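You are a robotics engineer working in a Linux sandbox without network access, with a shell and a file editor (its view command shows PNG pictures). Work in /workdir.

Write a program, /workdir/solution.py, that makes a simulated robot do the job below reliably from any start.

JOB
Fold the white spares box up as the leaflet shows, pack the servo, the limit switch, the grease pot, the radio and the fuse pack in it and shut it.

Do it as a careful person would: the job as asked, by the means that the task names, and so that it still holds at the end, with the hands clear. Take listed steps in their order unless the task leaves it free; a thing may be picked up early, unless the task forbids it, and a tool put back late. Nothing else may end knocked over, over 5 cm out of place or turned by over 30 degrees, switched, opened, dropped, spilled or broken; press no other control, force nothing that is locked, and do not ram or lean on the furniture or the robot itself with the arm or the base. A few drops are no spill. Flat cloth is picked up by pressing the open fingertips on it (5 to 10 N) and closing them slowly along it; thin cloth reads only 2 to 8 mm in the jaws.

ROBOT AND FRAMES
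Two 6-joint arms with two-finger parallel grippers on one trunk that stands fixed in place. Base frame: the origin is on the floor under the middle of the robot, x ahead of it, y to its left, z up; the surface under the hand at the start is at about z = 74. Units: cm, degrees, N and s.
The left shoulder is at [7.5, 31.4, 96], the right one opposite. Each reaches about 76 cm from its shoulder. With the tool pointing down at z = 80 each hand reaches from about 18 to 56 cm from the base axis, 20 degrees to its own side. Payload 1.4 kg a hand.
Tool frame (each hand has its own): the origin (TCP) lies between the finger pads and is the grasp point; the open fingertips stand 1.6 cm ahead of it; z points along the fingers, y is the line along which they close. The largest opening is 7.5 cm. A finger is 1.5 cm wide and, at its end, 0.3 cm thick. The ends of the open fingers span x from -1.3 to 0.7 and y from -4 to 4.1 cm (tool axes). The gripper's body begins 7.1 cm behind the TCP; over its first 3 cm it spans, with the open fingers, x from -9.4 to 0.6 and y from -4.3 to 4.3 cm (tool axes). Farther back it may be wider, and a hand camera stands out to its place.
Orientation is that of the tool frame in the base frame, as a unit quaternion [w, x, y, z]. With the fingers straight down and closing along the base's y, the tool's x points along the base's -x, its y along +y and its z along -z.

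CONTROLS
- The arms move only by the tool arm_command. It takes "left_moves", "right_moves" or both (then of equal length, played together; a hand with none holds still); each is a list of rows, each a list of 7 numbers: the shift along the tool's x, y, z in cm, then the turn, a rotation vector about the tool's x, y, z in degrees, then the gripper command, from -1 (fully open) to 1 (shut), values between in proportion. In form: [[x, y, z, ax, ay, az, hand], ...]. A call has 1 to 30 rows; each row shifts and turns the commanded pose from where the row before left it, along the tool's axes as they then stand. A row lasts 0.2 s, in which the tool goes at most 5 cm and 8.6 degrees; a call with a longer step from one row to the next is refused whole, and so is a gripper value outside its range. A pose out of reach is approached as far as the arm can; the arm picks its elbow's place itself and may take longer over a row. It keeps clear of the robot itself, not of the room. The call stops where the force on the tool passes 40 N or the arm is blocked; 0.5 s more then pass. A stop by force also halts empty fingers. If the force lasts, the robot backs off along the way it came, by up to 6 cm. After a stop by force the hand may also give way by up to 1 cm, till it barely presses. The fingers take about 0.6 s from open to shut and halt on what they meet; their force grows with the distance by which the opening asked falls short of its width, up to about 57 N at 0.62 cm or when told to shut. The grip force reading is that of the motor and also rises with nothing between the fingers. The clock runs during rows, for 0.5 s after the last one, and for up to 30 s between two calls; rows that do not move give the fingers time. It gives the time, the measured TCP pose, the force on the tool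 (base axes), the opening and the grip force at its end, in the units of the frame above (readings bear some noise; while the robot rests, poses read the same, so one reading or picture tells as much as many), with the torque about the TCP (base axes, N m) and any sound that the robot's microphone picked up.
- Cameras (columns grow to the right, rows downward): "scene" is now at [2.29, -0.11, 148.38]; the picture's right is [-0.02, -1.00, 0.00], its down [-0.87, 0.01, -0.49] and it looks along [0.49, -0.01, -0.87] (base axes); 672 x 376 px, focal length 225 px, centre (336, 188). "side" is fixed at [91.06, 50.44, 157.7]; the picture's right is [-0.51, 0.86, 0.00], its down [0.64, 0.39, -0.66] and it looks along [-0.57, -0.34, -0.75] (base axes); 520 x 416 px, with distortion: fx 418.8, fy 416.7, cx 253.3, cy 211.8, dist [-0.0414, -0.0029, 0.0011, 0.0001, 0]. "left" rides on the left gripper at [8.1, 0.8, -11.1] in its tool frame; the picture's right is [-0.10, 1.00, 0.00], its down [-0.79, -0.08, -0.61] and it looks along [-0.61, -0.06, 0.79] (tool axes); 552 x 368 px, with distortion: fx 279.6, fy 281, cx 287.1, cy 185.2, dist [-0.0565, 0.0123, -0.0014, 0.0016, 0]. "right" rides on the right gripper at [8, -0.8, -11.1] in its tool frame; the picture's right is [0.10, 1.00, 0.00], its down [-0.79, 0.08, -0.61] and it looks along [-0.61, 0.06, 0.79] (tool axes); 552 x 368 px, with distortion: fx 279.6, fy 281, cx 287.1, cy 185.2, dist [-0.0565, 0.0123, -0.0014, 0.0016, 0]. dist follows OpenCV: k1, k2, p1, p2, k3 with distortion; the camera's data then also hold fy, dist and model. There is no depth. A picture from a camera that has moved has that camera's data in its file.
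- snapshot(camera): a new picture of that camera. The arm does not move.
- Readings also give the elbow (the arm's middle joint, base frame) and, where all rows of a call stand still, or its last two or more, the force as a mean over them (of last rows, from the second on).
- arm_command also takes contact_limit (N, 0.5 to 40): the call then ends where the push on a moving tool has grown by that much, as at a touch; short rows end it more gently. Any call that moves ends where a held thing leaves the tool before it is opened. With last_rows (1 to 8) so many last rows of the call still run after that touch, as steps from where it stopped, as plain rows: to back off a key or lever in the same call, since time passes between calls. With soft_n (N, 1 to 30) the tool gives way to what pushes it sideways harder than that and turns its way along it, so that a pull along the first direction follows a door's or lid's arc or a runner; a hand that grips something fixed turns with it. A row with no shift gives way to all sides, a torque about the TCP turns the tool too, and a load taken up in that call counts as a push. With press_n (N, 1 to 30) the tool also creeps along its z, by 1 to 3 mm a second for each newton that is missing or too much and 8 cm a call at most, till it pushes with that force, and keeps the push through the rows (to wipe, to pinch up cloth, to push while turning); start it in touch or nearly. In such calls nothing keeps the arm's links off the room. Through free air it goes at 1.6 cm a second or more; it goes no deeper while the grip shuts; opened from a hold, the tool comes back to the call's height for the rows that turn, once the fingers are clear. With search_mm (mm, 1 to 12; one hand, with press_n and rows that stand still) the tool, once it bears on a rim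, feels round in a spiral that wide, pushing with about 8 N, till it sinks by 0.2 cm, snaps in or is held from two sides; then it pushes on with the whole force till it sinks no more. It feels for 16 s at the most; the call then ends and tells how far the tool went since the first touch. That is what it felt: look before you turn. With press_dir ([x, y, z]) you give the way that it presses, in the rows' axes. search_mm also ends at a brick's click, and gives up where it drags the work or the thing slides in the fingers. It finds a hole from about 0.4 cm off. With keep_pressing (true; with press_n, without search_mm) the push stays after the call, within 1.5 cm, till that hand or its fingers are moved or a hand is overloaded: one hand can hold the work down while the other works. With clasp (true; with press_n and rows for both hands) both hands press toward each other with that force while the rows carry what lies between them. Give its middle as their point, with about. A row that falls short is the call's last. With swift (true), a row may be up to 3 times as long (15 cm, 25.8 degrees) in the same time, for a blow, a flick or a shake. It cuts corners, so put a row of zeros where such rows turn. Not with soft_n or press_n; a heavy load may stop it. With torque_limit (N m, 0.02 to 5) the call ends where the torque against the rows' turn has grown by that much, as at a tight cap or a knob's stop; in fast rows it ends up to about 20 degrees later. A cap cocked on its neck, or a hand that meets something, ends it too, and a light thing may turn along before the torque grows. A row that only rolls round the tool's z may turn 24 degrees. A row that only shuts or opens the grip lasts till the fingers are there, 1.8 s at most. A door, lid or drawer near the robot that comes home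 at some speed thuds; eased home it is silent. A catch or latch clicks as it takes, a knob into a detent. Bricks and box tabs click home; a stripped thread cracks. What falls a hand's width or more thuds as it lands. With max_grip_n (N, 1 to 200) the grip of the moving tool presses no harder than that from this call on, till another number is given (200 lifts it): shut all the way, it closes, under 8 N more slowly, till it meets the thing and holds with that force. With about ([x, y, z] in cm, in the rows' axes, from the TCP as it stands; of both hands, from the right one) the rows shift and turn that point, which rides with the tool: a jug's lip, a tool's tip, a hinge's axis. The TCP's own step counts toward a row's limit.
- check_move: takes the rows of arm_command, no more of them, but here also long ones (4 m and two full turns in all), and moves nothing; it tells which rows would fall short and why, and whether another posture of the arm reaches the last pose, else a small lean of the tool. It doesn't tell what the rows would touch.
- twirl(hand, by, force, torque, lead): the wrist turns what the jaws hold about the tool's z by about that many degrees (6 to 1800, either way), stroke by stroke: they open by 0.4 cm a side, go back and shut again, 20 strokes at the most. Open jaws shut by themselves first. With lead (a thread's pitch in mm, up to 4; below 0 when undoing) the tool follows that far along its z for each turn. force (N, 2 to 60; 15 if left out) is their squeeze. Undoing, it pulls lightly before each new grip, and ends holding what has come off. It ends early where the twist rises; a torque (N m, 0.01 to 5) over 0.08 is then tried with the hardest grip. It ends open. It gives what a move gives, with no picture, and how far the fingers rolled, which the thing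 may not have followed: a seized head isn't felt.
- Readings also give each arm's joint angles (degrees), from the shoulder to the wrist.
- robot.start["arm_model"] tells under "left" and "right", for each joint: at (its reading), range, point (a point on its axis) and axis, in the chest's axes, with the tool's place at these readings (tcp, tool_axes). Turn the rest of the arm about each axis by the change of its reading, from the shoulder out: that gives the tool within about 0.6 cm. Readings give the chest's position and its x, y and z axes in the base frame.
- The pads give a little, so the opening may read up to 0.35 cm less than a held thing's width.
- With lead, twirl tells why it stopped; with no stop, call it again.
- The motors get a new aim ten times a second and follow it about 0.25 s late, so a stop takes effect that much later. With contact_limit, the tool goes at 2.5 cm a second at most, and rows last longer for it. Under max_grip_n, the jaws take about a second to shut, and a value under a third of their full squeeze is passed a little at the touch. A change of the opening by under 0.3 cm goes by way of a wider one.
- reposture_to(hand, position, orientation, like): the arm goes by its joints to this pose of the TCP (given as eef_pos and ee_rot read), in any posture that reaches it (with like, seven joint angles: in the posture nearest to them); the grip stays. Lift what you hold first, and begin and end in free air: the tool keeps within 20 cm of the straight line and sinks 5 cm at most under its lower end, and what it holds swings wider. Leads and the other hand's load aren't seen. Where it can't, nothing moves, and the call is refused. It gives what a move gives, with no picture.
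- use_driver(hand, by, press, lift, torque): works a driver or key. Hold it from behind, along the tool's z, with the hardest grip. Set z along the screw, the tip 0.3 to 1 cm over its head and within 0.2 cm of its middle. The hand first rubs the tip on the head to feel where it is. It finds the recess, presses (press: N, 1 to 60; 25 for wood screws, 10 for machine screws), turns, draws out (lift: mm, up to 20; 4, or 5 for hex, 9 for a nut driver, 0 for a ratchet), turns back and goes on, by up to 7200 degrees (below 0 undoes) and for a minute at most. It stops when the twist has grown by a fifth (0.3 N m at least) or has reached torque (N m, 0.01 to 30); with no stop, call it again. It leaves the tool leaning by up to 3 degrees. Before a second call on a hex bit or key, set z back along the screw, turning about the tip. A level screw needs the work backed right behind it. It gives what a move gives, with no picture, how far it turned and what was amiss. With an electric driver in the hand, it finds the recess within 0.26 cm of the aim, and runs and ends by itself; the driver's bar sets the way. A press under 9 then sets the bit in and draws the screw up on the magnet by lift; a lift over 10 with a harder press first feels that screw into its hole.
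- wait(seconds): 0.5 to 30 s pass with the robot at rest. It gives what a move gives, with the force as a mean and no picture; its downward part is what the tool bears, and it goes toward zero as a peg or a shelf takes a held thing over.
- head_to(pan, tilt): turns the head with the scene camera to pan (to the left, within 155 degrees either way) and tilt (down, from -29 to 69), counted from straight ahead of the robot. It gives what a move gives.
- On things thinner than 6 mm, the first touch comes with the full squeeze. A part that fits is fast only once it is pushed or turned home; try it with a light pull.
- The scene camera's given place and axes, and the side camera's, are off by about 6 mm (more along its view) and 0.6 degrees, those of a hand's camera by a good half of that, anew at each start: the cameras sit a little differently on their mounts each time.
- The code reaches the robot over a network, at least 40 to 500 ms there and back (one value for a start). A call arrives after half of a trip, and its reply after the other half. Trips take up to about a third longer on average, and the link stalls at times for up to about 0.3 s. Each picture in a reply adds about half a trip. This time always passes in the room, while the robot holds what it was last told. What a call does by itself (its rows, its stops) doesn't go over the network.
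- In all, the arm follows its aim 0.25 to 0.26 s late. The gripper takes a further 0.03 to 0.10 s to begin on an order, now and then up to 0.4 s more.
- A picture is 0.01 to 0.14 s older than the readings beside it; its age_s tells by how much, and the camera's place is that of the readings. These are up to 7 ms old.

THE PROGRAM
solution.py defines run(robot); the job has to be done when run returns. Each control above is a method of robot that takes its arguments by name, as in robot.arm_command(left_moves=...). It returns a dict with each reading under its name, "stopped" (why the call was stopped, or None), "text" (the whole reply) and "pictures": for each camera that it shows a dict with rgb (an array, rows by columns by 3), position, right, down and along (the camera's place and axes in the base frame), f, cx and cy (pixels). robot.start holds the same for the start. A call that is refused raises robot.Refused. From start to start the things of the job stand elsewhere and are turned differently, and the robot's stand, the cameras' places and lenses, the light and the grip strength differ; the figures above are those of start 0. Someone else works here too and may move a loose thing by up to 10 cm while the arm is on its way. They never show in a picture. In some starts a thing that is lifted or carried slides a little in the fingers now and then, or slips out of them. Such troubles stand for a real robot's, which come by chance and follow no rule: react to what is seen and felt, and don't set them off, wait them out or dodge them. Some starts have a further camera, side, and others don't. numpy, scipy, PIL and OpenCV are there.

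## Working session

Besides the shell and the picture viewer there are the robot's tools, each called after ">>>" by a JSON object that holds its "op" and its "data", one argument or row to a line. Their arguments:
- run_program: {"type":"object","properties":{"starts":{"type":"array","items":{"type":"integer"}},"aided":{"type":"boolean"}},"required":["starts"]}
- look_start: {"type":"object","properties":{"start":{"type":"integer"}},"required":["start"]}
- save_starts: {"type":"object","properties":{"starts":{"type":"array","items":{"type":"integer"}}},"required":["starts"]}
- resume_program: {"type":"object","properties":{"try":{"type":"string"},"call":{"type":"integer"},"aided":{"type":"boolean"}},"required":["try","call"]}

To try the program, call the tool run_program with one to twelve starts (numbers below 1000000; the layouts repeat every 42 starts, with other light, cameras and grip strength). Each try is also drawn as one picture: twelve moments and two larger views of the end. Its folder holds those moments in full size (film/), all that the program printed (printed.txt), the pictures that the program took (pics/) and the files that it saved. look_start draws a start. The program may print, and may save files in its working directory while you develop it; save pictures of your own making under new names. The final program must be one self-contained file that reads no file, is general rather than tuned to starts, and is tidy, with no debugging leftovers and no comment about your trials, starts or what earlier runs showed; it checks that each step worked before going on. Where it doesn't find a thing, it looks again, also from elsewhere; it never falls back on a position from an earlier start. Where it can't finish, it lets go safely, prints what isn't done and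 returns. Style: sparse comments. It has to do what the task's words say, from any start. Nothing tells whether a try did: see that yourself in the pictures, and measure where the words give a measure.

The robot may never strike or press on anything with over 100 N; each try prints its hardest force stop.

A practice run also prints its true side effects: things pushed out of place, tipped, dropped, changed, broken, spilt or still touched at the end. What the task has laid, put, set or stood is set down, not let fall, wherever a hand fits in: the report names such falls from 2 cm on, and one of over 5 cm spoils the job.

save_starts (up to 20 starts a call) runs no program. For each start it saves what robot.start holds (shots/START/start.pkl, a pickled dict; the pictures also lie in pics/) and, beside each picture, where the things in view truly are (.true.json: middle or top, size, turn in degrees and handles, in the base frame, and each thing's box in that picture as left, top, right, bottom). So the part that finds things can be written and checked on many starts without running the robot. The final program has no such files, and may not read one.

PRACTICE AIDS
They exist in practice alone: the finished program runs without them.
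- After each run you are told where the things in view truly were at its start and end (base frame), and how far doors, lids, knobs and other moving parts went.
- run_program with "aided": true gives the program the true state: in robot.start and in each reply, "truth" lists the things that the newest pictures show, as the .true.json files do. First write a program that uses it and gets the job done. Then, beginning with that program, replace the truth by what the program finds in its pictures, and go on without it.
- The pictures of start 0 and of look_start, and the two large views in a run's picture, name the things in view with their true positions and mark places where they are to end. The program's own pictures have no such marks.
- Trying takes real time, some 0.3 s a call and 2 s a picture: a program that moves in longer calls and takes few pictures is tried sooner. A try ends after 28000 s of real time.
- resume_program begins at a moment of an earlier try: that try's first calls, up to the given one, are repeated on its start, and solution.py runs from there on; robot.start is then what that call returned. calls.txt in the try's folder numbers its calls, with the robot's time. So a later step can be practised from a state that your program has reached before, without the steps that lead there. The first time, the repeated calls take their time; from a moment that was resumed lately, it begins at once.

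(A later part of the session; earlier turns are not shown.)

```bash
cd /workdir && cat src/base.py src/model.py src/track.py
```

```text
"""Folds the white spares box from its flat blank, packs five parts in it and shuts it."""
import functools
import itertools
import re

import cv2
import numpy as np
from scipy import ndimage
from scipy.optimize import least_squares
from scipy.spatial.transform import Rotation

HANDS = ('left', 'right')
TABLE = 74.0
DOWN = np.diag([-1.0, 1.0, -1.0])


class Trouble(Exception):
    """A step that could not be done."""


def vec(*a):
    return np.array(a, float)


def unit(v):
    return np.asarray(v, float) / np.linalg.norm(v)


def cos(degrees):
    return np.cos(np.radians(degrees))


def sin(degrees):
    return np.sin(np.radians(degrees))


def bearing(y, x):
    return np.degrees(np.arctan2(y, x))


def wrap(degrees, period=360):
    return (degrees + period / 2) % period - period / 2


def rot(v):
    """The matrix of a rotation vector in degrees."""
    return cv2.Rodrigues(np.radians(np.asarray(v, float)))[0]


def unrot(R):
    return np.degrees(Rotation.from_matrix(R).as_rotvec())


def pose(R=None, p=(0, 0, 0)):
    T = np.eye(4)
    if R is not None:
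        T[:3, :3] = R
    T[:3, 3] = p
    return T


def shift(x, y, z):
    return pose(None, (x, y, z))


def planar(x, y, yaw, z=0.0):
    return pose(rot((0, 0, yaw)), (x, y, z))


def yaw_of(T):
    return bearing(T[1, 0], T[0, 0])


def nudge(x):
    return pose(rot(x[:3]), x[3:6])


def inv(T):
    return pose(T[:3, :3].T, -T[:3, :3].T @ T[:3, 3])


def apply(T, X):
    return np.asarray(X, float) @ T[:3, :3].T + T[:3, 3]


def turn_about(point, v):
    R = rot(v)
    return pose(R, np.asarray(point, float) - R @ point)


def blend(A, B, s):
    return pose(A[:3, :3] @ rot(s * unrot(A[:3, :3].T @ B[:3, :3])), A[:3, 3] + s * (B[:3, 3] - A[:3, 3]))


def apart(A, B):
    """The distance and the angle between two poses."""
    return np.linalg.norm(B[:3, 3] - A[:3, 3]), np.linalg.norm(unrot(A[:3, :3].T @ B[:3, :3]))


class Chain:
    """The kinematics of an arm: an upright joint, three parallel ones and a two-joint wrist."""

    def __init__(self, model, chest):
        self.used = [i for i, a in enumerate(model['axis']) if np.linalg.norm(a) > 0.5]
        self.at = np.array(model['at'], float)[self.used]
        self.lo, self.hi = np.array(model['range'], float)[self.used].T
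        self.points = apply(chest, np.array(model['point'])[self.used])
        self.axes = np.array([chest[:3, :3] @ unit(model['axis'][i]) for i in self.used])
        self.tool = chest @ pose(Rotation.from_matrix(np.array(model['tool_axes']).T).as_matrix(), model['tcp'])
        normal, bend, roll = self.axes[[1, 4, 5]]
        self.square = self.at.copy()
        self.square[4] += wrap(bearing(-normal @ roll, normal @ np.cross(bend, roll)), 180)
        T, points, axes = self.frames(self.square)
        wrist = points[5] + axes[5] * ((points[4] - points[5]) @ axes[5])
        self.wrist = apply(inv(T), wrist)
        self.heading = bearing(-axes[1][0], axes[1][1])
        back = rot((0, 0, -self.heading))
        self.plane = [complex(*(back @ (p - points[0]))[[0, 2]]) for p in (*points[1:4], wrist)]
        self.basis = Rotation.from_matrix(back @ np.array([axes[1], axes[4], np.cross(axes[1], axes[4])]).T).as_matrix()
        self.roll_sign = np.sign(axes[5] @ np.cross(axes[1], axes[4]))
        self.rest = (back @ T[:3, :3]).T @ self.basis

    def frames(self, q):
        T, points, axes = np.eye(4), [], []
        for p, a, d in zip(self.points, self.axes, q - self.at):
            points.append(apply(T, p))
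            axes.append(T[:3, :3] @ a)
            T = T @ turn_about(p, a * d)
        return T @ self.tool, np.array(points), np.array(axes)

    def forward(self, q):
        return self.frames(q)[0]

    def inverse(self, T):
        """Joint angles for an array of tool poses, and the room in degrees that is left to the nearest limit."""
        R = T[..., :3, :3]
        W = T[..., :3, 3] + R @ self.wrist - self.points[0]
        heading = bearing(W[..., 1], W[..., 0])
        c, s = cos(heading)[..., None], sin(heading)[..., None]
        M = np.stack([c * R[..., 0, :] + s * R[..., 1, :], c * R[..., 1, :] - s * R[..., 0, :], R[..., 2, :]], -2)
        M = self.basis.T @ M @ self.rest
        pitch = bearing(-M[..., 1, 2], M[..., 2, 2])
        bend = np.degrees(np.arcsin(np.clip(M[..., 0, 2], -1, 1)))
        roll = bearing(-M[..., 0, 1], M[..., 0, 0]) * self.roll_sign
        shoulder, elbow, hand, wrist = self.plane
        span = np.hypot(W[..., 0], W[..., 1]) + 1j * W[..., 2] - shoulder
        span = span - (wrist - hand) * np.exp(-1j * np.radians(pitch))
        a, b, d = abs(elbow - shoulder), abs(hand - elbow), np.abs(span)
        upper = np.angle(span) + np.arccos(np.clip((a * a + d * d - b * b) / (2 * a * d), -1, 1))
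        lower = np.angle(span - a * np.exp(1j * upper))
        first = wrap(np.degrees(np.angle(elbow - shoulder) - upper))
        second = wrap(np.degrees(np.angle(hand - elbow) - lower))
        turn = wrap(heading - self.heading) * np.sign(self.axes[0][2])
        q = wrap(self.square + np.stack([turn, first, second - first, pitch - second, bend, roll], -1))
        return q, np.minimum(np.minimum(q - self.lo, self.hi - q).min(-1), 5 * (a + b - 0.6 - d))


class Picture:
    def __init__(self, data):
        self.rgb = np.asarray(data['rgb'])
        self.K = np.array([[data['f'], 0, data['cx']], [0, data.get('fy', data['f']), data['cy']], [0, 0, 1.0]])
        self.dist = np.array(data.get('dist', np.zeros(5)), float)
        R = Rotation.from_matrix(np.array([data['right'], data['down'], data['along']]).T).as_matrix()
        self.given = pose(R, data['position'])
        self.T = self.given
        self.balls = []

    def pixels(self, C):
        """The pixels of points in the camera's frame."""
        z = np.maximum(C[..., 2], 0.5)
        x, y = C[..., 0] / z, C[..., 1] / z
        k1, k2, p1, p2 = self.dist[:4]
        r = np.minimum(x * x + y * y, 2.5)
        g = 1 + r * (k1 + k2 * r)
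        u = x * g + 2 * p1 * x * y + p2 * (r + 2 * x * x)
        v = y * g + 2 * p2 * x * y + p1 * (r + 2 * y * y)
        return np.stack([self.K[0, 0] * u + self.K[0, 2], self.K[1, 1] * v + self.K[1, 2]], -1)

    def project(self, X, T=None):
        return self.pixels(apply(inv(self.T if T is None else T), X))

    def on_plane(self, uv, z):
        n = cv2.undistortPoints(np.array(uv, float).reshape(-1, 1, 2), self.K, self.dist).reshape(-1, 2)
        d = np.c_[n, np.ones(len(n))] @ self.T[:3, :3].T
        return self.T[:3, 3] + d * ((z - self.T[2, 3]) / np.minimum(d[:, 2], -1e-3))[:, None]

    def from_above(self, xs, ys, z):
        """The level plane at height z on a grid (rows along x, columns along y), and where it is in view."""
        X = np.stack([*np.meshgrid(xs, ys, indexing='ij'), np.full((len(xs), len(ys)), z)], -1)
        C = apply(inv(self.T), X)
        uv = self.pixels(C).astype(np.float32)
        h, w = self.rgb.shape[:2]
        seen = (C[..., 2] > 1) & (uv > 0).all(-1) & (uv < (w - 1, h - 1)).all(-1)
        return cv2.remap(self.rgb, uv, None, cv2.INTER_LINEAR).astype(np.float32), seen


CARD = 0.28
WALL = 4.92
SIDES = {'+': 1, '-': -1}


def both(points):
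    return points + [(-u, v) for u, v in points[::-1]]


def blank_panels():
    """For each panel of the flat blank: its parent, the middle of its crease, the way outward and its outline.

    The box frame lies on the table under the middle of the floor, with v toward the lid and u across.
    """
    panels = {
        'floor': (None, (0, 0), (0, 1), both([(8.65, -9.15), (8.65, 9.15)])),
        'front': ('floor', (0, -9.15), (0, -1), both([(8.65, -9.15), (8.65, -14.07)])),
        'roll': ('front', (0, -14.07), (0, -1), both([(8.3, -14.07), (8.3, -14.75)])),
        'inner': ('roll', (0, -14.75), (0, -1),
                  both([(8.3, -14.75), (8.3, -19.3), (6.5, -19.3), (6.3, -19.6), (3.1, -19.6), (2.9, -19.3)])),
        'back': ('floor', (0, 9.15), (0, 1), both([(8.65, 9.15), (8.65, 14.04)])),
        'lid': ('back', (0, 14.04), (0, 1), both([(8.2, 14.04), (8.2, 31.35)])),
        'flap': ('lid', (0, 31.35), (0, 1), both([(7.8, 31.35), (6.7, 35.4)]))}
    for c, s in SIDES.items():
        for name, parent, crease, out, outline in (
                ('side', 'floor', (8.65, 0), (1, 0), [(8.65, -8.8), (13.57, -8.8), (13.57, 8.8), (8.65, 8.8)]),
                ('front ear', 'side' + c, (11.1, -8.8), (0, -1),
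                 [(8.9, -8.8), (13.3, -8.8), (13.3, -12.8), (12.3, -14.7), (8.9, -14.7)]),
                ('back ear', 'side' + c, (11.1, 8.8), (0, 1),
                 [(8.9, 8.8), (13.3, 8.8), (13.3, 12.5), (12.3, 14.4), (8.9, 14.4)]),
                ('wing', 'lid', (8.2, 23), (1, 0),
                 [(8.2, 14.65), (9.4, 15.15), (10.6, 16.3), (11.6, 17.7), (12.4, 19.2), (12.4, 29.2), (8.2, 30.65)])):
            panels[name + c] = (parent, (s * crease[0], crease[1]), (s * out[0], out[1]),
                                [(s * u, v) for u, v in outline])
    return panels


PANELS = blank_panels()
NAMES = list(PANELS)
HINGES = [name for name in NAMES if name not in ('floor', 'inner')]
SLOTS = [[(s * 2.85, -8.62), (s * 6.55, -8.62), (s * 6.55, -8.17), (s * 2.85, -8.17)] for s in (1, -1)]


def panel_poses(angles):
    """Where each panel's flat coordinates lie in the box frame. The roll-over's two creases share its angle."""
    poses = {'floor': np.eye(4)}
    for name in NAMES[1:]:
        parent, crease, (a, b), _ = PANELS[name]
        angle = angles.get('roll', 0) / 2 if name in ('roll', 'inner') else angles.get(name, 0)
        poses[name] = poses[parent] @ turn_about(vec(*crease, CARD / 2), vec(b, -a, 0) * angle)
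    return np.array([poses[n] for n in NAMES])


def family(name):
    return [name] + [m for n in NAMES if PANELS[n][0] == name for m in family(n)]


def rim_points(step=0.45):
    """Points along all outlines: panel, place, way outward and the panel beyond (-1 at a cut edge)."""
    outlines = [np.array(PANELS[n][3], np.float32) for n in NAMES]
    found = []
    for i, outline, hole in [(i, o, False) for i, o in enumerate(outlines)] + [(0, np.float32(s), True) for s in SLOTS]:
        for a, b in zip(outline, np.roll(outline, -1, 0)):
            length = np.linalg.norm(b - a)
            if length < 0.8:
                continue
            out = vec(b[1] - a[1], a[0] - b[0]) / length
            if (cv2.pointPolygonTest(outline, tuple(map(float, (a + b) / 2 + 0.05 * out)), False) > 0) != hole:
                out = -out
            n = max(1, int(length / step))
            for s in (np.arange(n) + 0.5) / n:
                p = a + s * (b - a)
                beyond = [j for j, o in enumerate(outlines)
                          if j != i and cv2.pointPolygonTest(o, tuple(map(float, p + 0.05 * out)), False) > 0]
                found.append((i, (*p, CARD / 2), (*out, 0), beyond[0] if beyond else -1))
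    return [np.array(column) for column in zip(*found)]


RIM_PANEL, RIM_PLACE, RIM_OUT, RIM_BEYOND = rim_points()
HULLS = [cv2.convexHull(np.array(PANELS[n][3], np.float32), clockwise=False)[:, 0].astype(float) for n in NAMES]


def hidden(points, owner, eye, poses):
    """Which points of the box frame some panel hides from the eye."""
    result = np.zeros(len(points), bool)
    for i, (T, hull) in enumerate(zip(poses, HULLS)):
        P, E = apply(inv(T), points), apply(inv(T), eye)
        a, b = P[:, 2] - CARD / 2, E[2] - CARD / 2
        crosses = (a * b < 0) & (owner != i)
        if crosses.any():
            X = P[crosses, :2] + (E[:2] - P[crosses, :2]) * (a / (a - b + 1e-12))[crosses, None]
            along = np.roll(hull, -1, 0) - hull
            along /= np.linalg.norm(along, axis=1)[:, None]
            D = X[:, None] - hull
            result[crosses] |= (along[:, 0] * D[..., 1] - along[:, 1] * D[..., 0] > -0.15).all(1)
    return result


def hinge_frame(name, angles=None):
    """A frame on a panel's crease, fixed to its parent: x is the way outward when flat, z the parent's inner side."""
    parent, crease, (a, b), _ = PANELS[name]
    return panel_poses(angles or {})[NAMES.index(parent)] @ planar(*crease, bearing(b, a)) @ shift(0.34 * (name == 'roll'), 0, 0)


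def panel_length(name):
    _, crease, out, outline = PANELS[name]
    return 4.89 if name == 'roll' else float(((np.array(outline) - crease) @ out).max())


class View:
    """A picture, prepared for laying the box's outline on it. doubt is that of its pose, in degrees and cm."""

    def __init__(self, picture, doubt):
        self.picture, self.doubt = picture, doubt
        rgb = picture.rgb.astype(np.float32)
        grey = 0.5 * rgb.min(2) + 0.5 * rgb.mean(2)
        self.grey = cv2.GaussianBlur(grey, (0, 0), 0.7) / max(np.percentile(grey, 98), 60)
        dark = cv2.morphologyEx((self.grey < 0.36).astype(np.uint8), cv2.MORPH_OPEN, np.ones((9, 9)))
        self.covered = cv2.dilate(dark, np.ones((5, 5))).astype(np.float32)
        for ball in picture.balls:
            depth = apply(inv(picture.T), ball[:3])[2]
            if depth > 12:
                centre = np.clip(picture.project(ball[:3]), -2000, 2000).astype(int)
                cv2.circle(self.covered, tuple(map(int, centre)), int(picture.K[0, 0] * ball[3] / depth), 1.0, -1)

    def features(self, C, angles, among=None):
        return Features(self, C, angles, among)


class Features:
    """The rim points that should show from the camera pose C (box frame), and how they lie in the picture."""

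    def __init__(self, view, C, angles, among):
        self.view, picture = view, view.picture
        poses = panel_poses(angles)
        eye = C[:3, 3]
        height = np.einsum('ni,ni->n', eye - poses[:, :3, 3], poses[:, :3, 2]) - CARD / 2
        face = np.sign(height)
        T = poses[RIM_PANEL]
        sight = eye - np.einsum('nij,nj->ni', T[:, :3, :3], RIM_PLACE) - T[:, :3, 3]
        far = np.linalg.norm(sight, axis=1)
        out = np.einsum('nij,nj->ni', T[:, :3, :3], RIM_OUT)
        grazed = np.abs(height[RIM_PANEL]) < 0.1 * far
        flute = grazed & (RIM_BEYOND < 0) & ((out * sight).sum(1) > 0.4 * far)
        place = RIM_PLACE + np.outer(face[RIM_PANEL] * ~flute, (0, 0, CARD / 2))
        X = np.einsum('nij,nj->ni', T[:, :3, :3], place) + T[:, :3, 3]
        fold = np.einsum('ni,ni->n', T[:, :3, 2], poses[RIM_BEYOND][:, :3, 2])
        edge = (RIM_BEYOND < 0) | (face[RIM_PANEL] != face[RIM_BEYOND]) & (fold < 0.8)
        line = ~edge & (fold > 0.97) & (RIM_BEYOND > RIM_PANEL) & (face[RIM_PANEL] > 0)
        keep = ((edge | line) & ~grazed | flute) & (apply(inv(C), X)[:, 2] > 0.45 * far)
        if among is not None:
            keep &= np.isin(RIM_PANEL, [NAMES.index(n) for n in among])
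        uv = picture.project(X, C)
        h, w = view.grey.shape
        k = np.flatnonzero(keep & (uv > 3).all(1) & (uv < (w - 4, h - 4)).all(1))
        k = k[~hidden(X[k], RIM_PANEL[k], eye, poses)]
        self.panel, self.place, self.X, self.uv, self.line = RIM_PANEL[k], place[k], X[k], uv[k], line[k]
        self.flute, self.scale = flute[k], picture.K[0, 0] / far[k]
        t = picture.project(self.X + 0.05 * np.cross(out[k], T[k, :3, 2]), C) - self.uv
        n = np.c_[-t[:, 1], t[:, 0]] / (np.linalg.norm(t, axis=1)[:, None] + 1e-9)
        self.normal = n * np.where(((picture.project(self.X + 0.05 * out[k], C) - self.uv) * n).sum(1) < 0, -1, 1)[:, None]

    def response(self, offsets):
        """How much each point looks like its edge or crease, at offsets along the normal; nan where covered."""
        if len(self.uv) == 0:
            return np.zeros((0, len(offsets)))

        def sample(image, Q, outside):
            return cv2.remap(image, Q.astype(np.float32), None, cv2.INTER_LINEAR, borderValue=outside)

        Q = self.uv[:, None] + offsets[None, :, None] * self.normal[:, None]
        step = np.select([self.line, self.flute], [np.clip(0.35 * self.scale, 1.5, 6), 0.14 * self.scale + 1.5], 1.3)
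        inner, middle, outer = (sample(self.view.grey, Q + s * (self.normal * step[:, None])[:, None], np.nan) for s in (-1, 0, 1))
        dip = np.minimum(inner, outer) - middle
        e = np.select([self.line[:, None], self.flute[:, None]], [3 * dip, dip], inner - outer)
        bright = np.where(self.flute[:, None], np.maximum(inner, outer), inner) > 0.42
        return np.where(sample(self.view.covered, Q, 1.0) > 0, np.nan, np.where(bright, e, 0))

    def evidence(self, slack=2.0):
        e = self.response(np.linspace(-slack, slack, 5))
        return float((np.clip(e[~np.isnan(e).any(1)].max(1) / 0.12, 0, 1) - 0.35).sum()) if len(e) else 0.0

    def match(self, reach):
        """Keeps the points that have an edge within reach pixels, and notes where it is."""
        offsets = np.arange(-reach, reach + 0.1, 0.5)
        e = self.response(offsets)
        seen = ~np.isnan(e[:, len(offsets) // 2])
        self.expected = np.bincount(self.panel[seen & ~self.line], minlength=len(NAMES))
        e = np.nan_to_num(e)
        j = (np.minimum(e, 0.4) * (1 - 0.5 * np.abs(offsets) / reach)).argmax(1)
        for _ in range(3):
            j = np.clip(j, 1, len(offsets) - 2)
            around = np.take_along_axis(e, j[:, None] + np.arange(-1, 2), 1)
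            middle, j = j, j + around.argmax(1) - 1
        bend = np.minimum(around[:, 0] + around[:, 2] - 2 * around[:, 1], -1e-6)
        offset = offsets[middle] + 0.5 * np.clip((around[:, 0] - around[:, 2]) / (2 * bend), -1, 1)
        ok = seen & (around[:, 1] > 0.05) & (j == middle)
        self.goal = (self.uv + offset[:, None] * self.normal)[ok]
        self.weight = (np.clip(around[:, 1] / 0.2, 0.3, 1) * np.where(self.line, 0.5, 1))[ok]
        self.panel, self.place, self.normal, self.line = self.panel[ok], self.place[ok], self.normal[ok], self.line[ok]
        return self

    def misses(self, C, poses):
        T = poses[self.panel]
        X = np.einsum('nij,nj->ni', T[:, :3, :3], self.place) + T[:, :3, 3]
        return ((self.view.picture.project(X, C) - self.goal) * self.normal).sum(1)


class Fit:
    """The box laid on some views: its pose B, its hinge angles, and how well they agree.

    doubts gives, for the hinges that may change, by how many degrees; slide the same in cm for the box.
    """

    def __init__(self, views, B, angles, doubts=None, slide=2.0, reaches=(8, 5, 3, 3), among=None):
        free = list(doubts or {})
        sigma = np.r_[0.3, 0.3, 3 * slide, slide, slide, 0.05, [doubts[n] for n in free],
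                      np.repeat([d for v in views for d in v.doubt], 3)]

        def state(x):
            cameras = [v.picture.T @ nudge(e) for v, e in zip(views, x[6 + len(free):].reshape(-1, 6))]
            return B @ nudge(x), {**angles, **{n: angles[n] + d for n, d in zip(free, x[6:])}}, cameras

        def misses(x):
            B1, angles1, cameras = state(x)
            poses = panel_poses(angles1)
            return np.concatenate([f.misses(inv(B1) @ C, poses) for f, C in zip(found, cameras)] + [2 * x / sigma])

        x = np.zeros(len(sigma))
        for reach in reaches:
            B1, angles1, cameras = state(x)
            found = [v.features(inv(B1) @ C, angles1, among).match(reach) for v, C in zip(views, cameras)]
            weight = np.concatenate([f.weight for f in found])
            n = len(weight)
            r = r0 = misses(x)
            J = np.array([(misses(x + 0.01 * d) - r0) / 0.01 for d in np.eye(len(x))]).T
            for width in np.geomspace(reach, max(0.25 * reach, 0.8), 5):
                w = np.r_[weight / (1 + (r[:n] / width) ** 2) ** 2, np.ones(len(x))]
                H = J.T @ (J * w[:, None])
                step = -np.linalg.solve(H, J.T @ (w * r0))
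                r = r0 + J @ step
            x = x + step
        self.B, self.angles, self.cameras = state(x)
        self.covariance = 4 * np.linalg.inv(H)
        self.spread = dict(zip(free, np.sqrt(np.diag(self.covariance))[6:]))
        good = (np.abs(r[:n]) < 1.3) & ~np.concatenate([f.line for f in found])
        self.good = np.bincount(np.concatenate([f.panel for f in found])[good], minlength=len(NAMES))
        self.expected = sum(f.expected for f in found)
        self.merit = self.good.sum() - 0.35 * self.expected.sum()

    def share(self, names=NAMES, least=30):
        k = [NAMES.index(n) for n in names]
        return self.good[k].sum() / max(self.expected[k].sum(), least)


def best_offsets(views, B, angles, moves, steps, among=None, count=3):
    """Tries every sum of three small moves of the box, each times its steps; returns the best poses."""
    grid = np.stack(np.meshgrid(*steps, indexing='ij'), -1)
    total = np.zeros(grid.shape[:3])
    for view in views:
        f = view.features(inv(B) @ view.picture.T, angles, among)
        if len(f.uv) < 8:
            continue
        J = np.array([((view.picture.project(apply(m(0.1) @ B, f.X)) - f.uv) * f.normal).sum(1) / 0.1 for m in moves])
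        reach = int(min(np.abs(J).T.dot([np.abs(s).max() for s in steps]).max(), 120)) + 2
        e = np.nan_to_num(f.response(np.arange(-reach, reach + 1.0)))
        e = ndimage.maximum_filter1d(np.clip(e / 0.2, 0, 1), 5, axis=1) * np.where(f.line, 0.3, 1)[:, None]
        for i, layer in enumerate(grid):
            at = np.clip(np.rint(layer @ J).astype(int) + reach, 0, 2 * reach)
            total[i] += e[np.arange(len(e)), at].sum(-1)
    peaks = sorted(map(tuple, np.argwhere(total == ndimage.maximum_filter(total, 5))), key=lambda p: -total[p])
    return [moves[0](grid[p][0]) @ moves[1](grid[p][1]) @ moves[2](grid[p][2]) @ B for p in peaks[:count]]


def slid_poses(views, B, angles, cm, degrees, among):
    moves = [lambda d: shift(d, 0, 0), lambda d: shift(0, d, 0), lambda d: turn_about(B[:3, 3], (0, 0, d))]
    steps = np.linspace(-cm, cm, 21)
    return best_offsets(views, B, angles, moves, [steps, steps, np.linspace(-degrees, degrees, 15)], among)


def best_angle(views, B, angles, name, low, high, among):
    """The angle of one hinge that the panels among bear out best."""
    tried = np.arange(low, high + 1, 2.0)
    merit = [sum(v.features(inv(B) @ v.picture.T, {**angles, name: a}, among).evidence() for v in views)
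             for a in tried]
    return tried[np.argmax(ndimage.gaussian_filter1d(merit, 0.7))]
```

```bash
cd /workdir && cat src/scene.py src/motion.py src/calib.py src/bench.py
```

```text
XS, YS = np.arange(5, 90, 0.5), np.arange(-70, 80, 0.5)


def blank_mask(B, xs, ys, angles=None):
    """The box's footprint on a grid."""
    mask = np.zeros((len(xs), len(ys)), np.uint8)
    for name, T in zip(NAMES, panel_poses(angles or {})):
        P = apply(B @ T, [(*p, 0) for p in PANELS[name][3]])
        corners = np.c_[(P[:, 1] - ys[0]) / (ys[1] - ys[0]), (P[:, 0] - xs[0]) / (xs[1] - xs[0])]
        cv2.fillPoly(mask, [np.rint(8 * corners).astype(np.int32)], 1, shift=3)
    return mask


def blank_guesses(picture, count=4):
    """The likeliest poses of the flat blank in a picture of the whole table."""
    image, seen = picture.from_above(XS, YS, TABLE + CARD)
    pale = image.min(2)
    white = np.percentile(pale[30:110, 80:220], 92)
    signs = np.where(seen & (pale > 0.33 * white), np.clip((pale / white - 0.8) * 8, -1, 1), 0).astype(np.float32)
    span = np.arange(-40, 40.1, 0.5)
    signs = np.pad(signs, len(span) // 2)
    found = []
    for yaw in range(-180, 180, 4):
        inside = blank_mask(planar(0, 0, yaw), span, span)
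        border = cv2.dilate(inside, np.ones((11, 11))) - inside
        core = cv2.erode(inside, np.ones((11, 11)))
        kernel = (inside - 0.7 * core - border).astype(np.float32)
        merit = cv2.matchTemplate(signs, kernel, cv2.TM_CCORR)
        i, j = np.unravel_index(merit.argmax(), merit.shape)
        found.append((merit[i, j], XS[i], YS[j], yaw))
    guesses = []
    for _, x, y, yaw in sorted(found, reverse=True):
        B = planar(x, y, yaw, TABLE)
        if all(apart(B, other)[0] > 4 or apart(B, other)[1] > 10 for other in guesses):
            guesses.append(B)
    return guesses[:count]


def table_edge(picture, B):
    """How far ahead of the robot the table begins."""
    image, seen = picture.from_above(XS, YS, TABLE)
    blank = blank_mask(B, XS, YS)
    ring = cv2.dilate(blank, np.ones((17, 17))) > cv2.dilate(blank, np.ones((7, 7)))
    colour = np.median(image[ring & seen & (XS > B[0, 3] - 5)[:, None]], axis=0)
    level = image.sum(2) / colour.sum()
    tint = np.abs(image / (image.sum(2, keepdims=True) + 1) - colour / colour.sum()).max(2)
    table = (tint < 0.025) & (level > 0.65) & (level < 1.25)
    usable = seen & (cv2.dilate(blank, np.ones((5, 5))) == 0) & (np.abs(YS - B[1, 3]) < 35)
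    share = (table & usable).sum(1) / np.maximum(usable.sum(1), 1)
    rise = [share[i:i + 6].mean() - share[i - 6:i].mean() if 6 <= i and XS[i] < B[0, 3] else -1 for i in range(len(XS))]
    return float(XS[np.argmax(rise)])


TIP = vec(0.2, 0, 1.52)
OPEN = 7.5
STIFFNESS = vec(470, 620, 450, 60, 24, 21)  # of the joints, in N cm a degree


def hand_pieces(width):
    """The corners of the hand's convex pieces in the tool frame: two fingers, body, camera and wrist."""
    w = width / 2
    finger = [(0.6, w, 1.6), (-0.3, w + 0.3, 1.6), (0.6, w + 1, -1.4), (-3.2, w + 0.6, -1.4), (-8.5, w + 1.6, -5.5),
              (0.6, w + 1.6, -5.5), (0.6, w, -7), (-8.5, w, -7)]
    halves = [[(-9.4, 5.2, -7.1), (0.6, 5.2, -7.1), (-9.4, 5.2, -10), (0.6, 5.2, -10), (-8, 3, -14), (-0.8, 3, -14)],
              [(0.6, 1.5, -12), (6, 2.6, -9), (10.3, 2.6, -10), (9, 2.6, -14)],
              [(-8, 3, -14), (-0.8, 3, -14), (-8, 4, -27), (-0.8, 4, -27)]]
    mirror = vec(1, -1, 1)
    return [np.array(finger), finger * mirror] + [np.r_[half, half * mirror] for half in halves]


def hand_points(width):
    return np.concatenate(hand_pieces(width))


@functools.lru_cache(None)
def hand_cloud(width):
    """Points all over the hand, and which of them belong to the fingers."""
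    clouds = []
    for corners in hand_pieces(width):
        P = np.concatenate([np.linspace(a, b, int(np.linalg.norm(b - a)) + 2) for a, b in itertools.combinations(corners, 2)])
        P = np.r_[corners, P]
        clouds.append(np.r_[corners, P[np.unique(np.floor(P / 2), axis=0, return_index=True)[1]]])
    cloud = np.concatenate(clouds)
    return cloud, np.arange(len(cloud)) < len(clouds[0]) + len(clouds[1])


def spread(poses, points):
    """The points carried by each of an array of poses."""
    return points @ np.swapaxes(poses[..., :3, :3], -1, -2) + poses[..., None, :3, 3]


def hand_pose(frame, tip, side, roll=0.0, pitch=0.0, twist=0.0, at=TIP):
    """A tool pose in some frame: the jaws close along its x and the camera is toward side times its y.

    roll leans the hand's body toward -x and pitch leans it toward the camera; twist turns it all about the upright.
    """
    R = rot((0, 0, twist)) @ rot((0, -roll, 0)) @ rot((-side * pitch, 0, 0)) @ rot((0, 0, 90 * side)) @ rot((180, 0, 0))
    return frame @ pose(R, np.asarray(tip, float) - R @ at)


def reading(reply, hand):
    w, x, y, z = reply[hand + '_ee_rot']
    return pose(Rotation.from_quat([x, y, z, w]).as_matrix(), reply[hand + '_eef_pos'])


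class Arm:
    """One arm. goal and now are true poses; aim and read are what the robot takes them for."""

    def __init__(self, hand, start):
        self.hand = hand
        self.side = 1 if hand == 'left' else -1
        self.chain = Chain(start['arm_model'][hand], pose(np.array(start['chest axes']).T, start['chest position']))
        self.offsets = np.zeros(6)
        self.mount_error = np.eye(4)
        self.update(start)
        self.start_afresh()
        self.opening = OPEN
        self.busy = False

    def update(self, reply):
        self.read = reading(reply, self.hand)
        self.q = np.array(reply[self.hand + '_joint angles'])[self.chain.used]
        self.width = reply[self.hand + '_width']
        self.squeeze = reply[self.hand + '_gripper_force']
        self.force = np.array(reply[self.hand + '_wrist_force'])

    def start_afresh(self):
        self.aim, self.goal, self.trim, self.load = self.read, self.now, np.zeros(3), np.zeros(2)

    def correction(self, q, offsets):
        return self.chain.forward(q + offsets) @ inv(self.chain.forward(q))

    @property
    def now(self):
        return self.correction(self.q, self.offsets) @ self.read

    def command(self):
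        """The aim that brings the hand to its goal while the two fingertips bear down with their load."""
        q = self.chain.inverse(self.goal)[0]
        _, points, axes = self.chain.frames(q)
        tips = apply(self.goal, TIP + np.outer((-1, 1), (0, self.opening / 2, 0)))
        torque = sum((np.cross(tip - points, (0, 0, load)) * axes).sum(1) for tip, load in zip(tips, self.load))
        return shift(*self.trim) @ self.correction(q, -self.offsets - torque / STIFFNESS) @ self.goal

    def rows(self, track):
        rows = []
        for self.goal, self.opening, self.load in track:
            step = inv(self.aim) @ self.command()
            move, turn = step[:3, 3], unrot(step[:3, :3])
            move = move * min(1, 4.95 / (np.linalg.norm(move) + 1e-9))
            turn = turn * min(1, 8.55 / (np.linalg.norm(turn) + 1e-9))
            self.aim = self.aim @ pose(rot(turn), move)
            rows.append([float(x) for x in (*move, *turn, np.clip(1 - 2 * self.opening / OPEN, -1, 1))])
        return rows

    def balls(self):
        """Balls (x, y, z, radius) that fill the arm from shoulder to wrist."""
        joints = self.chain.frames(self.q + self.offsets)[1][1:5]
        return [(*p, 4.5) for a, b in zip(joints, joints[1:]) for p in np.linspace(a, b, 12)]

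    def room(self, poses, width=OPEN):
        """For each pose, the degrees left to the nearest limit; below 0 where the robot's own body is in the way."""
        q, room = self.chain.inverse(poses)
        room = np.minimum(room, self.chain.hi[3] - q[..., 3] + self.offsets[3])
        P = spread(poses, hand_points(width))
        trunk = np.maximum(P[..., 0] - 16.5, P[..., 2] - 93).min(-1)
        shoulder = (np.linalg.norm(P[..., :2] - self.chain.points[0, :2], axis=-1) - 11).min(-1)
        return np.minimum(room, 4 * np.minimum(trunk, shoulder))


class Rig:
    """Both arms and the cameras."""

    def __init__(self, robot):
        self.robot = robot
        self.arms = [Arm(h, robot.start) for h in HANDS]
        self.scene_error = np.eye(4)

    def other(self, arm):
        return self.arms[self.arms[0] is arm]

    def take(self, reply):
        for arm in self.arms:
            arm.update(reply)
        return reply

    def play(self, tracks, carrying=False, **options):
        """Runs lists of (true pose, opening, load), one entry a row. Returns why it ended early, or None."""
        n = max(len(t) for t in tracks.values())
        tracks = {arm: t + [t[-1]] * (n - len(t)) for arm, t in tracks.items()}
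        first = 0
        while first < n:
            moves = {arm.hand + '_moves': arm.rows(track[first:first + 30]) for arm, track in tracks.items()}
            reply = self.take(self.robot.arm_command(**moves, **options))
            trouble = reply['stopped']
            for arm in self.arms:
                short = [line for line in reply['text'].split('\n') if line.startswith(arm.hand + ' hand')]
                if short or reply['stopped'] and arm in tracks:
                    arm.start_afresh()
                    trouble = trouble or short[0]
            lost = re.search(r'row (\d+).*held thing left', trouble or '')
            if trouble and (carrying or not lost):
                return trouble
            first += int(lost.group(1)) if lost else 30
        return None

    def track(self, arm, goals, speed, width=None, rest=0, load=None):
        """Rows through the goals at speed cm a second, the opening going evenly to each (pose, opening)."""
        rows, A, w = [], arm.goal, arm.opening if width is None else width
        for goal in goals:
            B, w1 = goal if isinstance(goal, tuple) else (goal, w)
            cm, degrees = apart(A, B)
            n = max(1, int(np.ceil(max(5 * cm / speed, degrees / min(7.5, speed)) - 0.05)))
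            rows += [(blend(A, B, i / n), w + (w1 - w) * i / n) for i in range(1, n + 1)]
            A, w = B, w1
        rows += [(A, w)] * rest
        loads = np.linspace(arm.load, arm.load if load is None else load, len(rows) + 1)[1:]
        return [(*row, share) for row, share in zip(rows, loads)]

    def go(self, arm, *goals, speed=10.0, width=None, rest=0, load=None, **options):
        return self.play({arm: self.track(arm, goals, speed, width, rest, load)}, **options)

    def jaws(self, arm, width, rest=3, **options):
        return self.go(arm, width=width, rest=rest, **options)

    def settle(self, arm, within=0.12):
        """Trims the aim till the hand stands where it was sent."""
        for _ in range(3):
            miss = apply(arm.goal, TIP) - apply(arm.now, TIP)
            if np.abs(miss).max() < within:
                break
            arm.trim = np.clip(arm.trim + 0.9 * miss, -1.2, 1.2)
            self.go(arm, rest=1)

    def press(self, arm, load, gap=0.0):
        """Lowers the hand by the gap that is left, and makes its two fingertips bear down with these forces."""
        load = np.array(load, float)
        if gap:
            self.go(arm, shift(0, 0, -gap - 0.15) @ arm.goal, speed=2.5)
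        self.go(arm, shift(0, 0, -0.02 * (load - arm.load).sum()) @ arm.goal, load=load, rest=3)
        for _ in range(3):
            if abs(self.sinking(arm)) < 0.14 or self.go(arm, shift(0, 0, -self.sinking(arm)) @ arm.goal, speed=2.5):
                break

    def sinking(self, arm):
        """How much deeper a hand has to go to bear down with its load."""
        return float(np.clip((arm.load.sum() - arm.force[2]) / 22, -0.3, 0.3))

    def route(self, arm, goal, height, width):
        """Rows up to where all of the hand is above height, over by the joints, and down to the goal."""
        def raised(T, extra=0.0):
            lift = max(0, TABLE + height + extra - apply(T, hand_points(OPEN))[:, 2].min())
            T = shift(0, 0, lift) @ T
            inward = unit(np.r_[arm.chain.points[0, :2] - T[:2, 3], 0])
            for back in np.arange(0, 12, 0.5):
                if arm.chain.inverse(shift(*back * inward) @ T)[1] > 2.5:
                    break
            return shift(*back * inward) @ T

        for extra in (0, 2, 4, 7):
            A, B = raised(arm.goal, extra), raised(goal, extra)
            qa, qb = arm.chain.inverse(np.array([A, B]))[0]
            n = int(np.ceil(max(apart(A, B)[0] / 1.5, np.abs(qb - qa).max() / 3, 1)))
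            way = [arm.chain.forward(qa + (qb - qa) * i / n) for i in range(1, n + 1)]
            if min(apply(T, hand_points(OPEN))[:, 2].min() for T in way) > TABLE + height - 1:
                break
        kept = [A]
        for T, after in zip(way, way[1:]):
            cm, degrees = apart(kept[-1], after)
            if cm > 4.2 or degrees > 7.5:
                kept.append(T)
        rows = self.track(arm, [A], 14)
        n = int(np.ceil(apart(B, goal)[0] / 2.2)) + 1
        way = kept[1:] + [blend(B, goal, 1 - (1 - i / n) ** 1.6) for i in range(n + 1)]
        return rows + [(T, arm.opening if width is None else width, np.zeros(2)) for T in way]

    def travel(self, goals, height, width=None):
        """Takes each arm to its goal over everything that is lower than height."""
        for arm in goals:
            arm.trim = np.zeros(3)
        for _ in range(3):
            self.play({arm: self.route(arm, goal, height, width) for arm, goal in goals.items()})
            goals = {arm: goal for arm, goal in goals.items() if (np.array(apart(arm.now, goal)) > (1.8, 5)).any()}
            if not goals:
                return
            for arm in goals:
                print('   !! off', arm.hand, apart(arm.now, goals[arm]))
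                arm.start_afresh()
        raise Trouble('a hand did not get where it was sent')

    def picture(self, arm=None):
        """A picture from an arm's camera or else from the head's, with its pose corrected."""
        name = arm.hand if arm else 'scene'
        picture = Picture(self.robot.snapshot(camera=name)['pictures'][name])
        if arm:
            picture.T = arm.correction(arm.q, arm.offsets) @ picture.given @ arm.mount_error
        else:
            picture.T = picture.given @ self.scene_error
        picture.balls = [ball for other in self.arms if other is not arm for ball in other.balls()]
        return picture


def survey_poses(arm, B, count):
    """Hand poses over the flat blank whose joint angles differ as much as they can."""
    rng = np.random.default_rng(0)
    poses = []
    for _ in range(1500):
        tip = apply(B, rng.uniform((-9, -14, 4), (9, 26, 9)))
        poses.append(hand_pose(np.eye(4), tip, arm.side, rng.uniform(-22, 22), rng.uniform(-12, 22), rng.uniform(-75, 75)))
    poses = np.array(poses)
    gaze = apply(inv(B), poses[:, :3, 3] + poses[:, :3, :3] @ vec(-2, 0, 5))
    fine = (arm.room(poses) > 7) & (np.abs(gaze[:, 0]) < 8) & (np.abs(gaze[:, 1] - 7) < 19)
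    poses = poses[fine & (arm.side * poses[:, 1, 3] > -12)]
    if len(poses) < count:
        raise Trouble('the blank is out of reach')
    q = arm.chain.inverse(poses)[0] * vec(1.5, 1, 1, 1, 1.5, 0.5)
    chosen = [int(q[:, 5].argmin())]
    while len(chosen) < count:
        chosen.append(int(np.linalg.norm(q[:, None] - q[chosen], axis=2).min(1).argmax()))
    return [poses[i] for i in sorted(chosen, key=lambda i: q[i, 5])]


def sight_blank(picture, B):
    """Where a camera stands in the flat blank's frame, and the covariance of that; None if the blank doesn't show."""
    view = View(picture, (5, 2))
    eye = picture.T[:3, 3]
    moves = [lambda d, axis=axis: turn_about(eye, axis * d) for axis in picture.T[:3, :3].T]
    steps = np.arange(-9, 9.1, 0.5)
    fits = [Fit([view], guess, {}, slide=0.01, reaches=(14, 9, 6, 4, 3))
            for guess in best_offsets([view], B, {}, moves, [steps, steps, steps[2:-2:2]])]
    fit = max(fits, key=lambda f: f.merit)
    return (inv(fit.B) @ fit.cameras[0], fit.covariance[6:, 6:]) if fit.share(least=60) > 0.55 else None


def tip_corners(width):
    return np.array([(0.5, s * (width / 2 + 0.13), TIP[2]) for s in (-1, 1)])


def sight_tips(pictures, mount, width):
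    """The pixels of the open fingertips, from pictures with a changing background; None if they don't stand out."""
    grey = np.percentile([p.rgb.mean(2) for p in pictures], 80, axis=0).astype(np.float32)
    found = []
    for corner in tip_corners(width):
        uv = pictures[0].project(corner, mount)
        ahead = unit(uv - pictures[0].project(corner - vec(-0.25, 0, 1), mount))
        origin = np.rint(uv).astype(int) - 24
        patch = grey[origin[1]:origin[1] + 48, origin[0]:origin[0] + 48]
        patch = cv2.resize(patch, None, fx=4, fy=4, interpolation=cv2.INTER_CUBIC)
        dark, light = np.percentile(patch, (2, 70))
        if light < 1.8 * dark:
            return None
        labels = ndimage.label(patch < (dark + light) / 2)[0]
        P = np.argwhere(labels == 1 + np.bincount(labels.ravel())[1:].argmax())[:, ::-1]
        along = P @ ahead
        end = P[along > along.max() - 8].mean(0)
        found.append(origin + (end + ahead * (along.max() - end @ ahead) + 0.5) / 4 - 0.5)
    return np.array(found)


def calibrate(arms, sightings, tips, B):
    """Finds each arm's joint offsets and camera mount from its sightings of the blank; returns the blank's pose."""
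    sigma = np.r_[3, 3, 3, np.tile([1.0, 1.0, 1.0, 2.0, 2.0, 2.5, 0.4, 0.4, 0.4, 0.35, 0.35, 0.35], 2)]
    floor = np.diag([0.2, 0.2, 0.2, 0.08, 0.08, 0.08]) ** 2
    scales = [np.linalg.inv(np.linalg.cholesky(s[-1] + floor)) for s in sightings]

    def misses(x):
        found = []
        for (arm, q, given, C, _), scale in zip(sightings, scales):
            own = x[3:].reshape(2, 12)[arms.index(arm)]
            D = inv(B @ planar(*x[:3]) @ C) @ arm.correction(q, own[:6]) @ given @ nudge(own[6:])
            found.append(scale @ np.r_[unrot(D[:3, :3]), D[:3, 3]])
        for arm, picture, mount, width, pixels in tips:
            own = x[3:].reshape(2, 12)[arms.index(arm)]
            found.append((picture.project(tip_corners(width), mount @ nudge(own[6:])) - pixels).ravel() / 0.7)
        return np.r_[np.concatenate(found), x / sigma]

    x = least_squares(misses, np.zeros(len(sigma)), loss='soft_l1', f_scale=2, max_nfev=12).x
    for arm, own in zip(arms, x[3:].reshape(2, 12)):
        arm.offsets, arm.mount_error = own[:6], nudge(own[6:])
        arm.goal = arm.correction(arm.q, arm.offsets) @ arm.goal
    return B @ planar(*x[:3])


def recentre_aim(arm, pairs):
    """Takes out the steady difference between where the arm was aimed and where it came to rest."""
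    E = pose(rot(np.mean([unrot(read[:3, :3] @ aim[:3, :3].T) for aim, read in pairs], 0)))
    E[:3, 3] = np.mean([read[:3, 3] - apply(E, aim[:3, 3]) for aim, read in pairs], 0)
    arm.aim = E @ arm.aim


class Bench(Rig):
    """The robot together with what it knows of the box."""

    def __init__(self, robot):
        super().__init__(robot)
        self.B = None
        self.angles = {name: 0.0 for name in HINGES}
        self.edge = 0.0

    def rest_pose(self, arm):
        return hand_pose(np.eye(4), (25, 48 * arm.side, TABLE + 23), arm.side, twist=115 * arm.side)

    def park(self, *arms):
        self.travel({arm: self.rest_pose(arm) for arm in arms or self.arms}, 16, OPEN)

    def find_blank(self):
        for pan, tilt in ((0, 57), (15, 50), (-15, 64)):
            self.take(self.robot.head_to(pan=pan, tilt=tilt))
            view = View(self.picture(), (0.6, 0.6))
            fit = max((Fit([view], B, {}, slide=3, reaches=(5, 3, 2)) for B in blank_guesses(view.picture)),
                      key=lambda f: f.merit)
            if fit.share() > 0.6:
                return fit.B
        raise Trouble('the flat box was not found')

    def survey(self):
        """Finds the blank and calibrates both arms and the head's camera on it."""
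        self.park()
        B = self.find_blank()
        sightings, tips = [], []
        for arm in self.arms:
            pictures, rests = [], []
            for goal in survey_poses(arm, B, 7):
                self.travel({arm: goal}, 5)
                pictures.append(self.picture(arm))
                rests.append((arm.aim, arm.read))
                seen = sight_blank(pictures[-1], B)
                if seen:
                    sightings.append((arm, arm.q, pictures[-1].given, *seen))
            if sum(s[0] is arm for s in sightings) < 4:
                raise Trouble('the hand cameras did not make out the blank')
            mount = inv(arm.read) @ pictures[-1].given
            pixels = sight_tips(pictures, mount, arm.width)
            if pixels is not None:
                tips.append((arm, pictures[0], mount, arm.width, pixels))
            recentre_aim(arm, rests)
            self.park(arm)
        self.B = calibrate(self.arms, sightings, tips, B)
        view = View(self.picture(), (0.7, 0.7))
        fit = Fit([view], self.B, {}, slide=0.01, reaches=(7, 5, 3, 2))
        self.scene_error = inv(view.picture.given) @ fit.cameras[0]
        self.edge = table_edge(self.picture(), self.B)

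    def interpret(self, views, changed, slide):
        """Lays the box on the views: first its pose, by the panels that haven't moved, then the hinges that have."""
        moved = {n for name in changed for n in family(name)}
        among = [n for n in NAMES if n not in moved]
        angles = dict(self.angles)
        guesses = [self.B] + slid_poses(views if slide < 3 else views[-1:], self.B, angles, slide, 3 * slide + 2, among)
        if slide >= 3:
            guesses += [slid_poses(views, B, angles, 1.2, 4, among)[0] for B in guesses[1:]]
        fit = max((Fit(views, B, angles, slide=1.5, reaches=(6, 3), among=among) for B in guesses), key=lambda f: f.merit)
        for name, (low, high) in changed.items():
            later = {n for child in changed if child in family(name)[1:] for n in family(child)}
            angles[name] = best_angle(views, fit.B, angles, name, low, high, set(family(name)) - later)
        doubts = {n: 8 if n in changed else 2 for n in angles if n in changed or angles[n] > 2}
        return Fit(views, fit.B, angles, doubts, slide=0.5, reaches=(5, 3, 3))

    def look(self, *arms, changed=None, slide=1.5):
        """Updates the box's pose and angles. changed gives the range in which each moved hinge may now stand."""
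        changed = changed or {}
        views = [View(self.picture(arm), (0.25, 0.12)) for arm in arms] + [View(self.picture(), (0.12, 0.2))]
        self.seen(views, changed, slide)
        fit = self.interpret(views, changed, slide)
        if fit.share() < 0.68:
            fit = max(fit, self.interpret(views, changed, 7), key=lambda f: f.merit)
        if fit.share() < 0.42:
            raise Trouble('the box was not made out')
        self.B, self.angles = planar(*fit.B[:2, 3], yaw_of(fit.B), TABLE), fit.angles
        return fit
```

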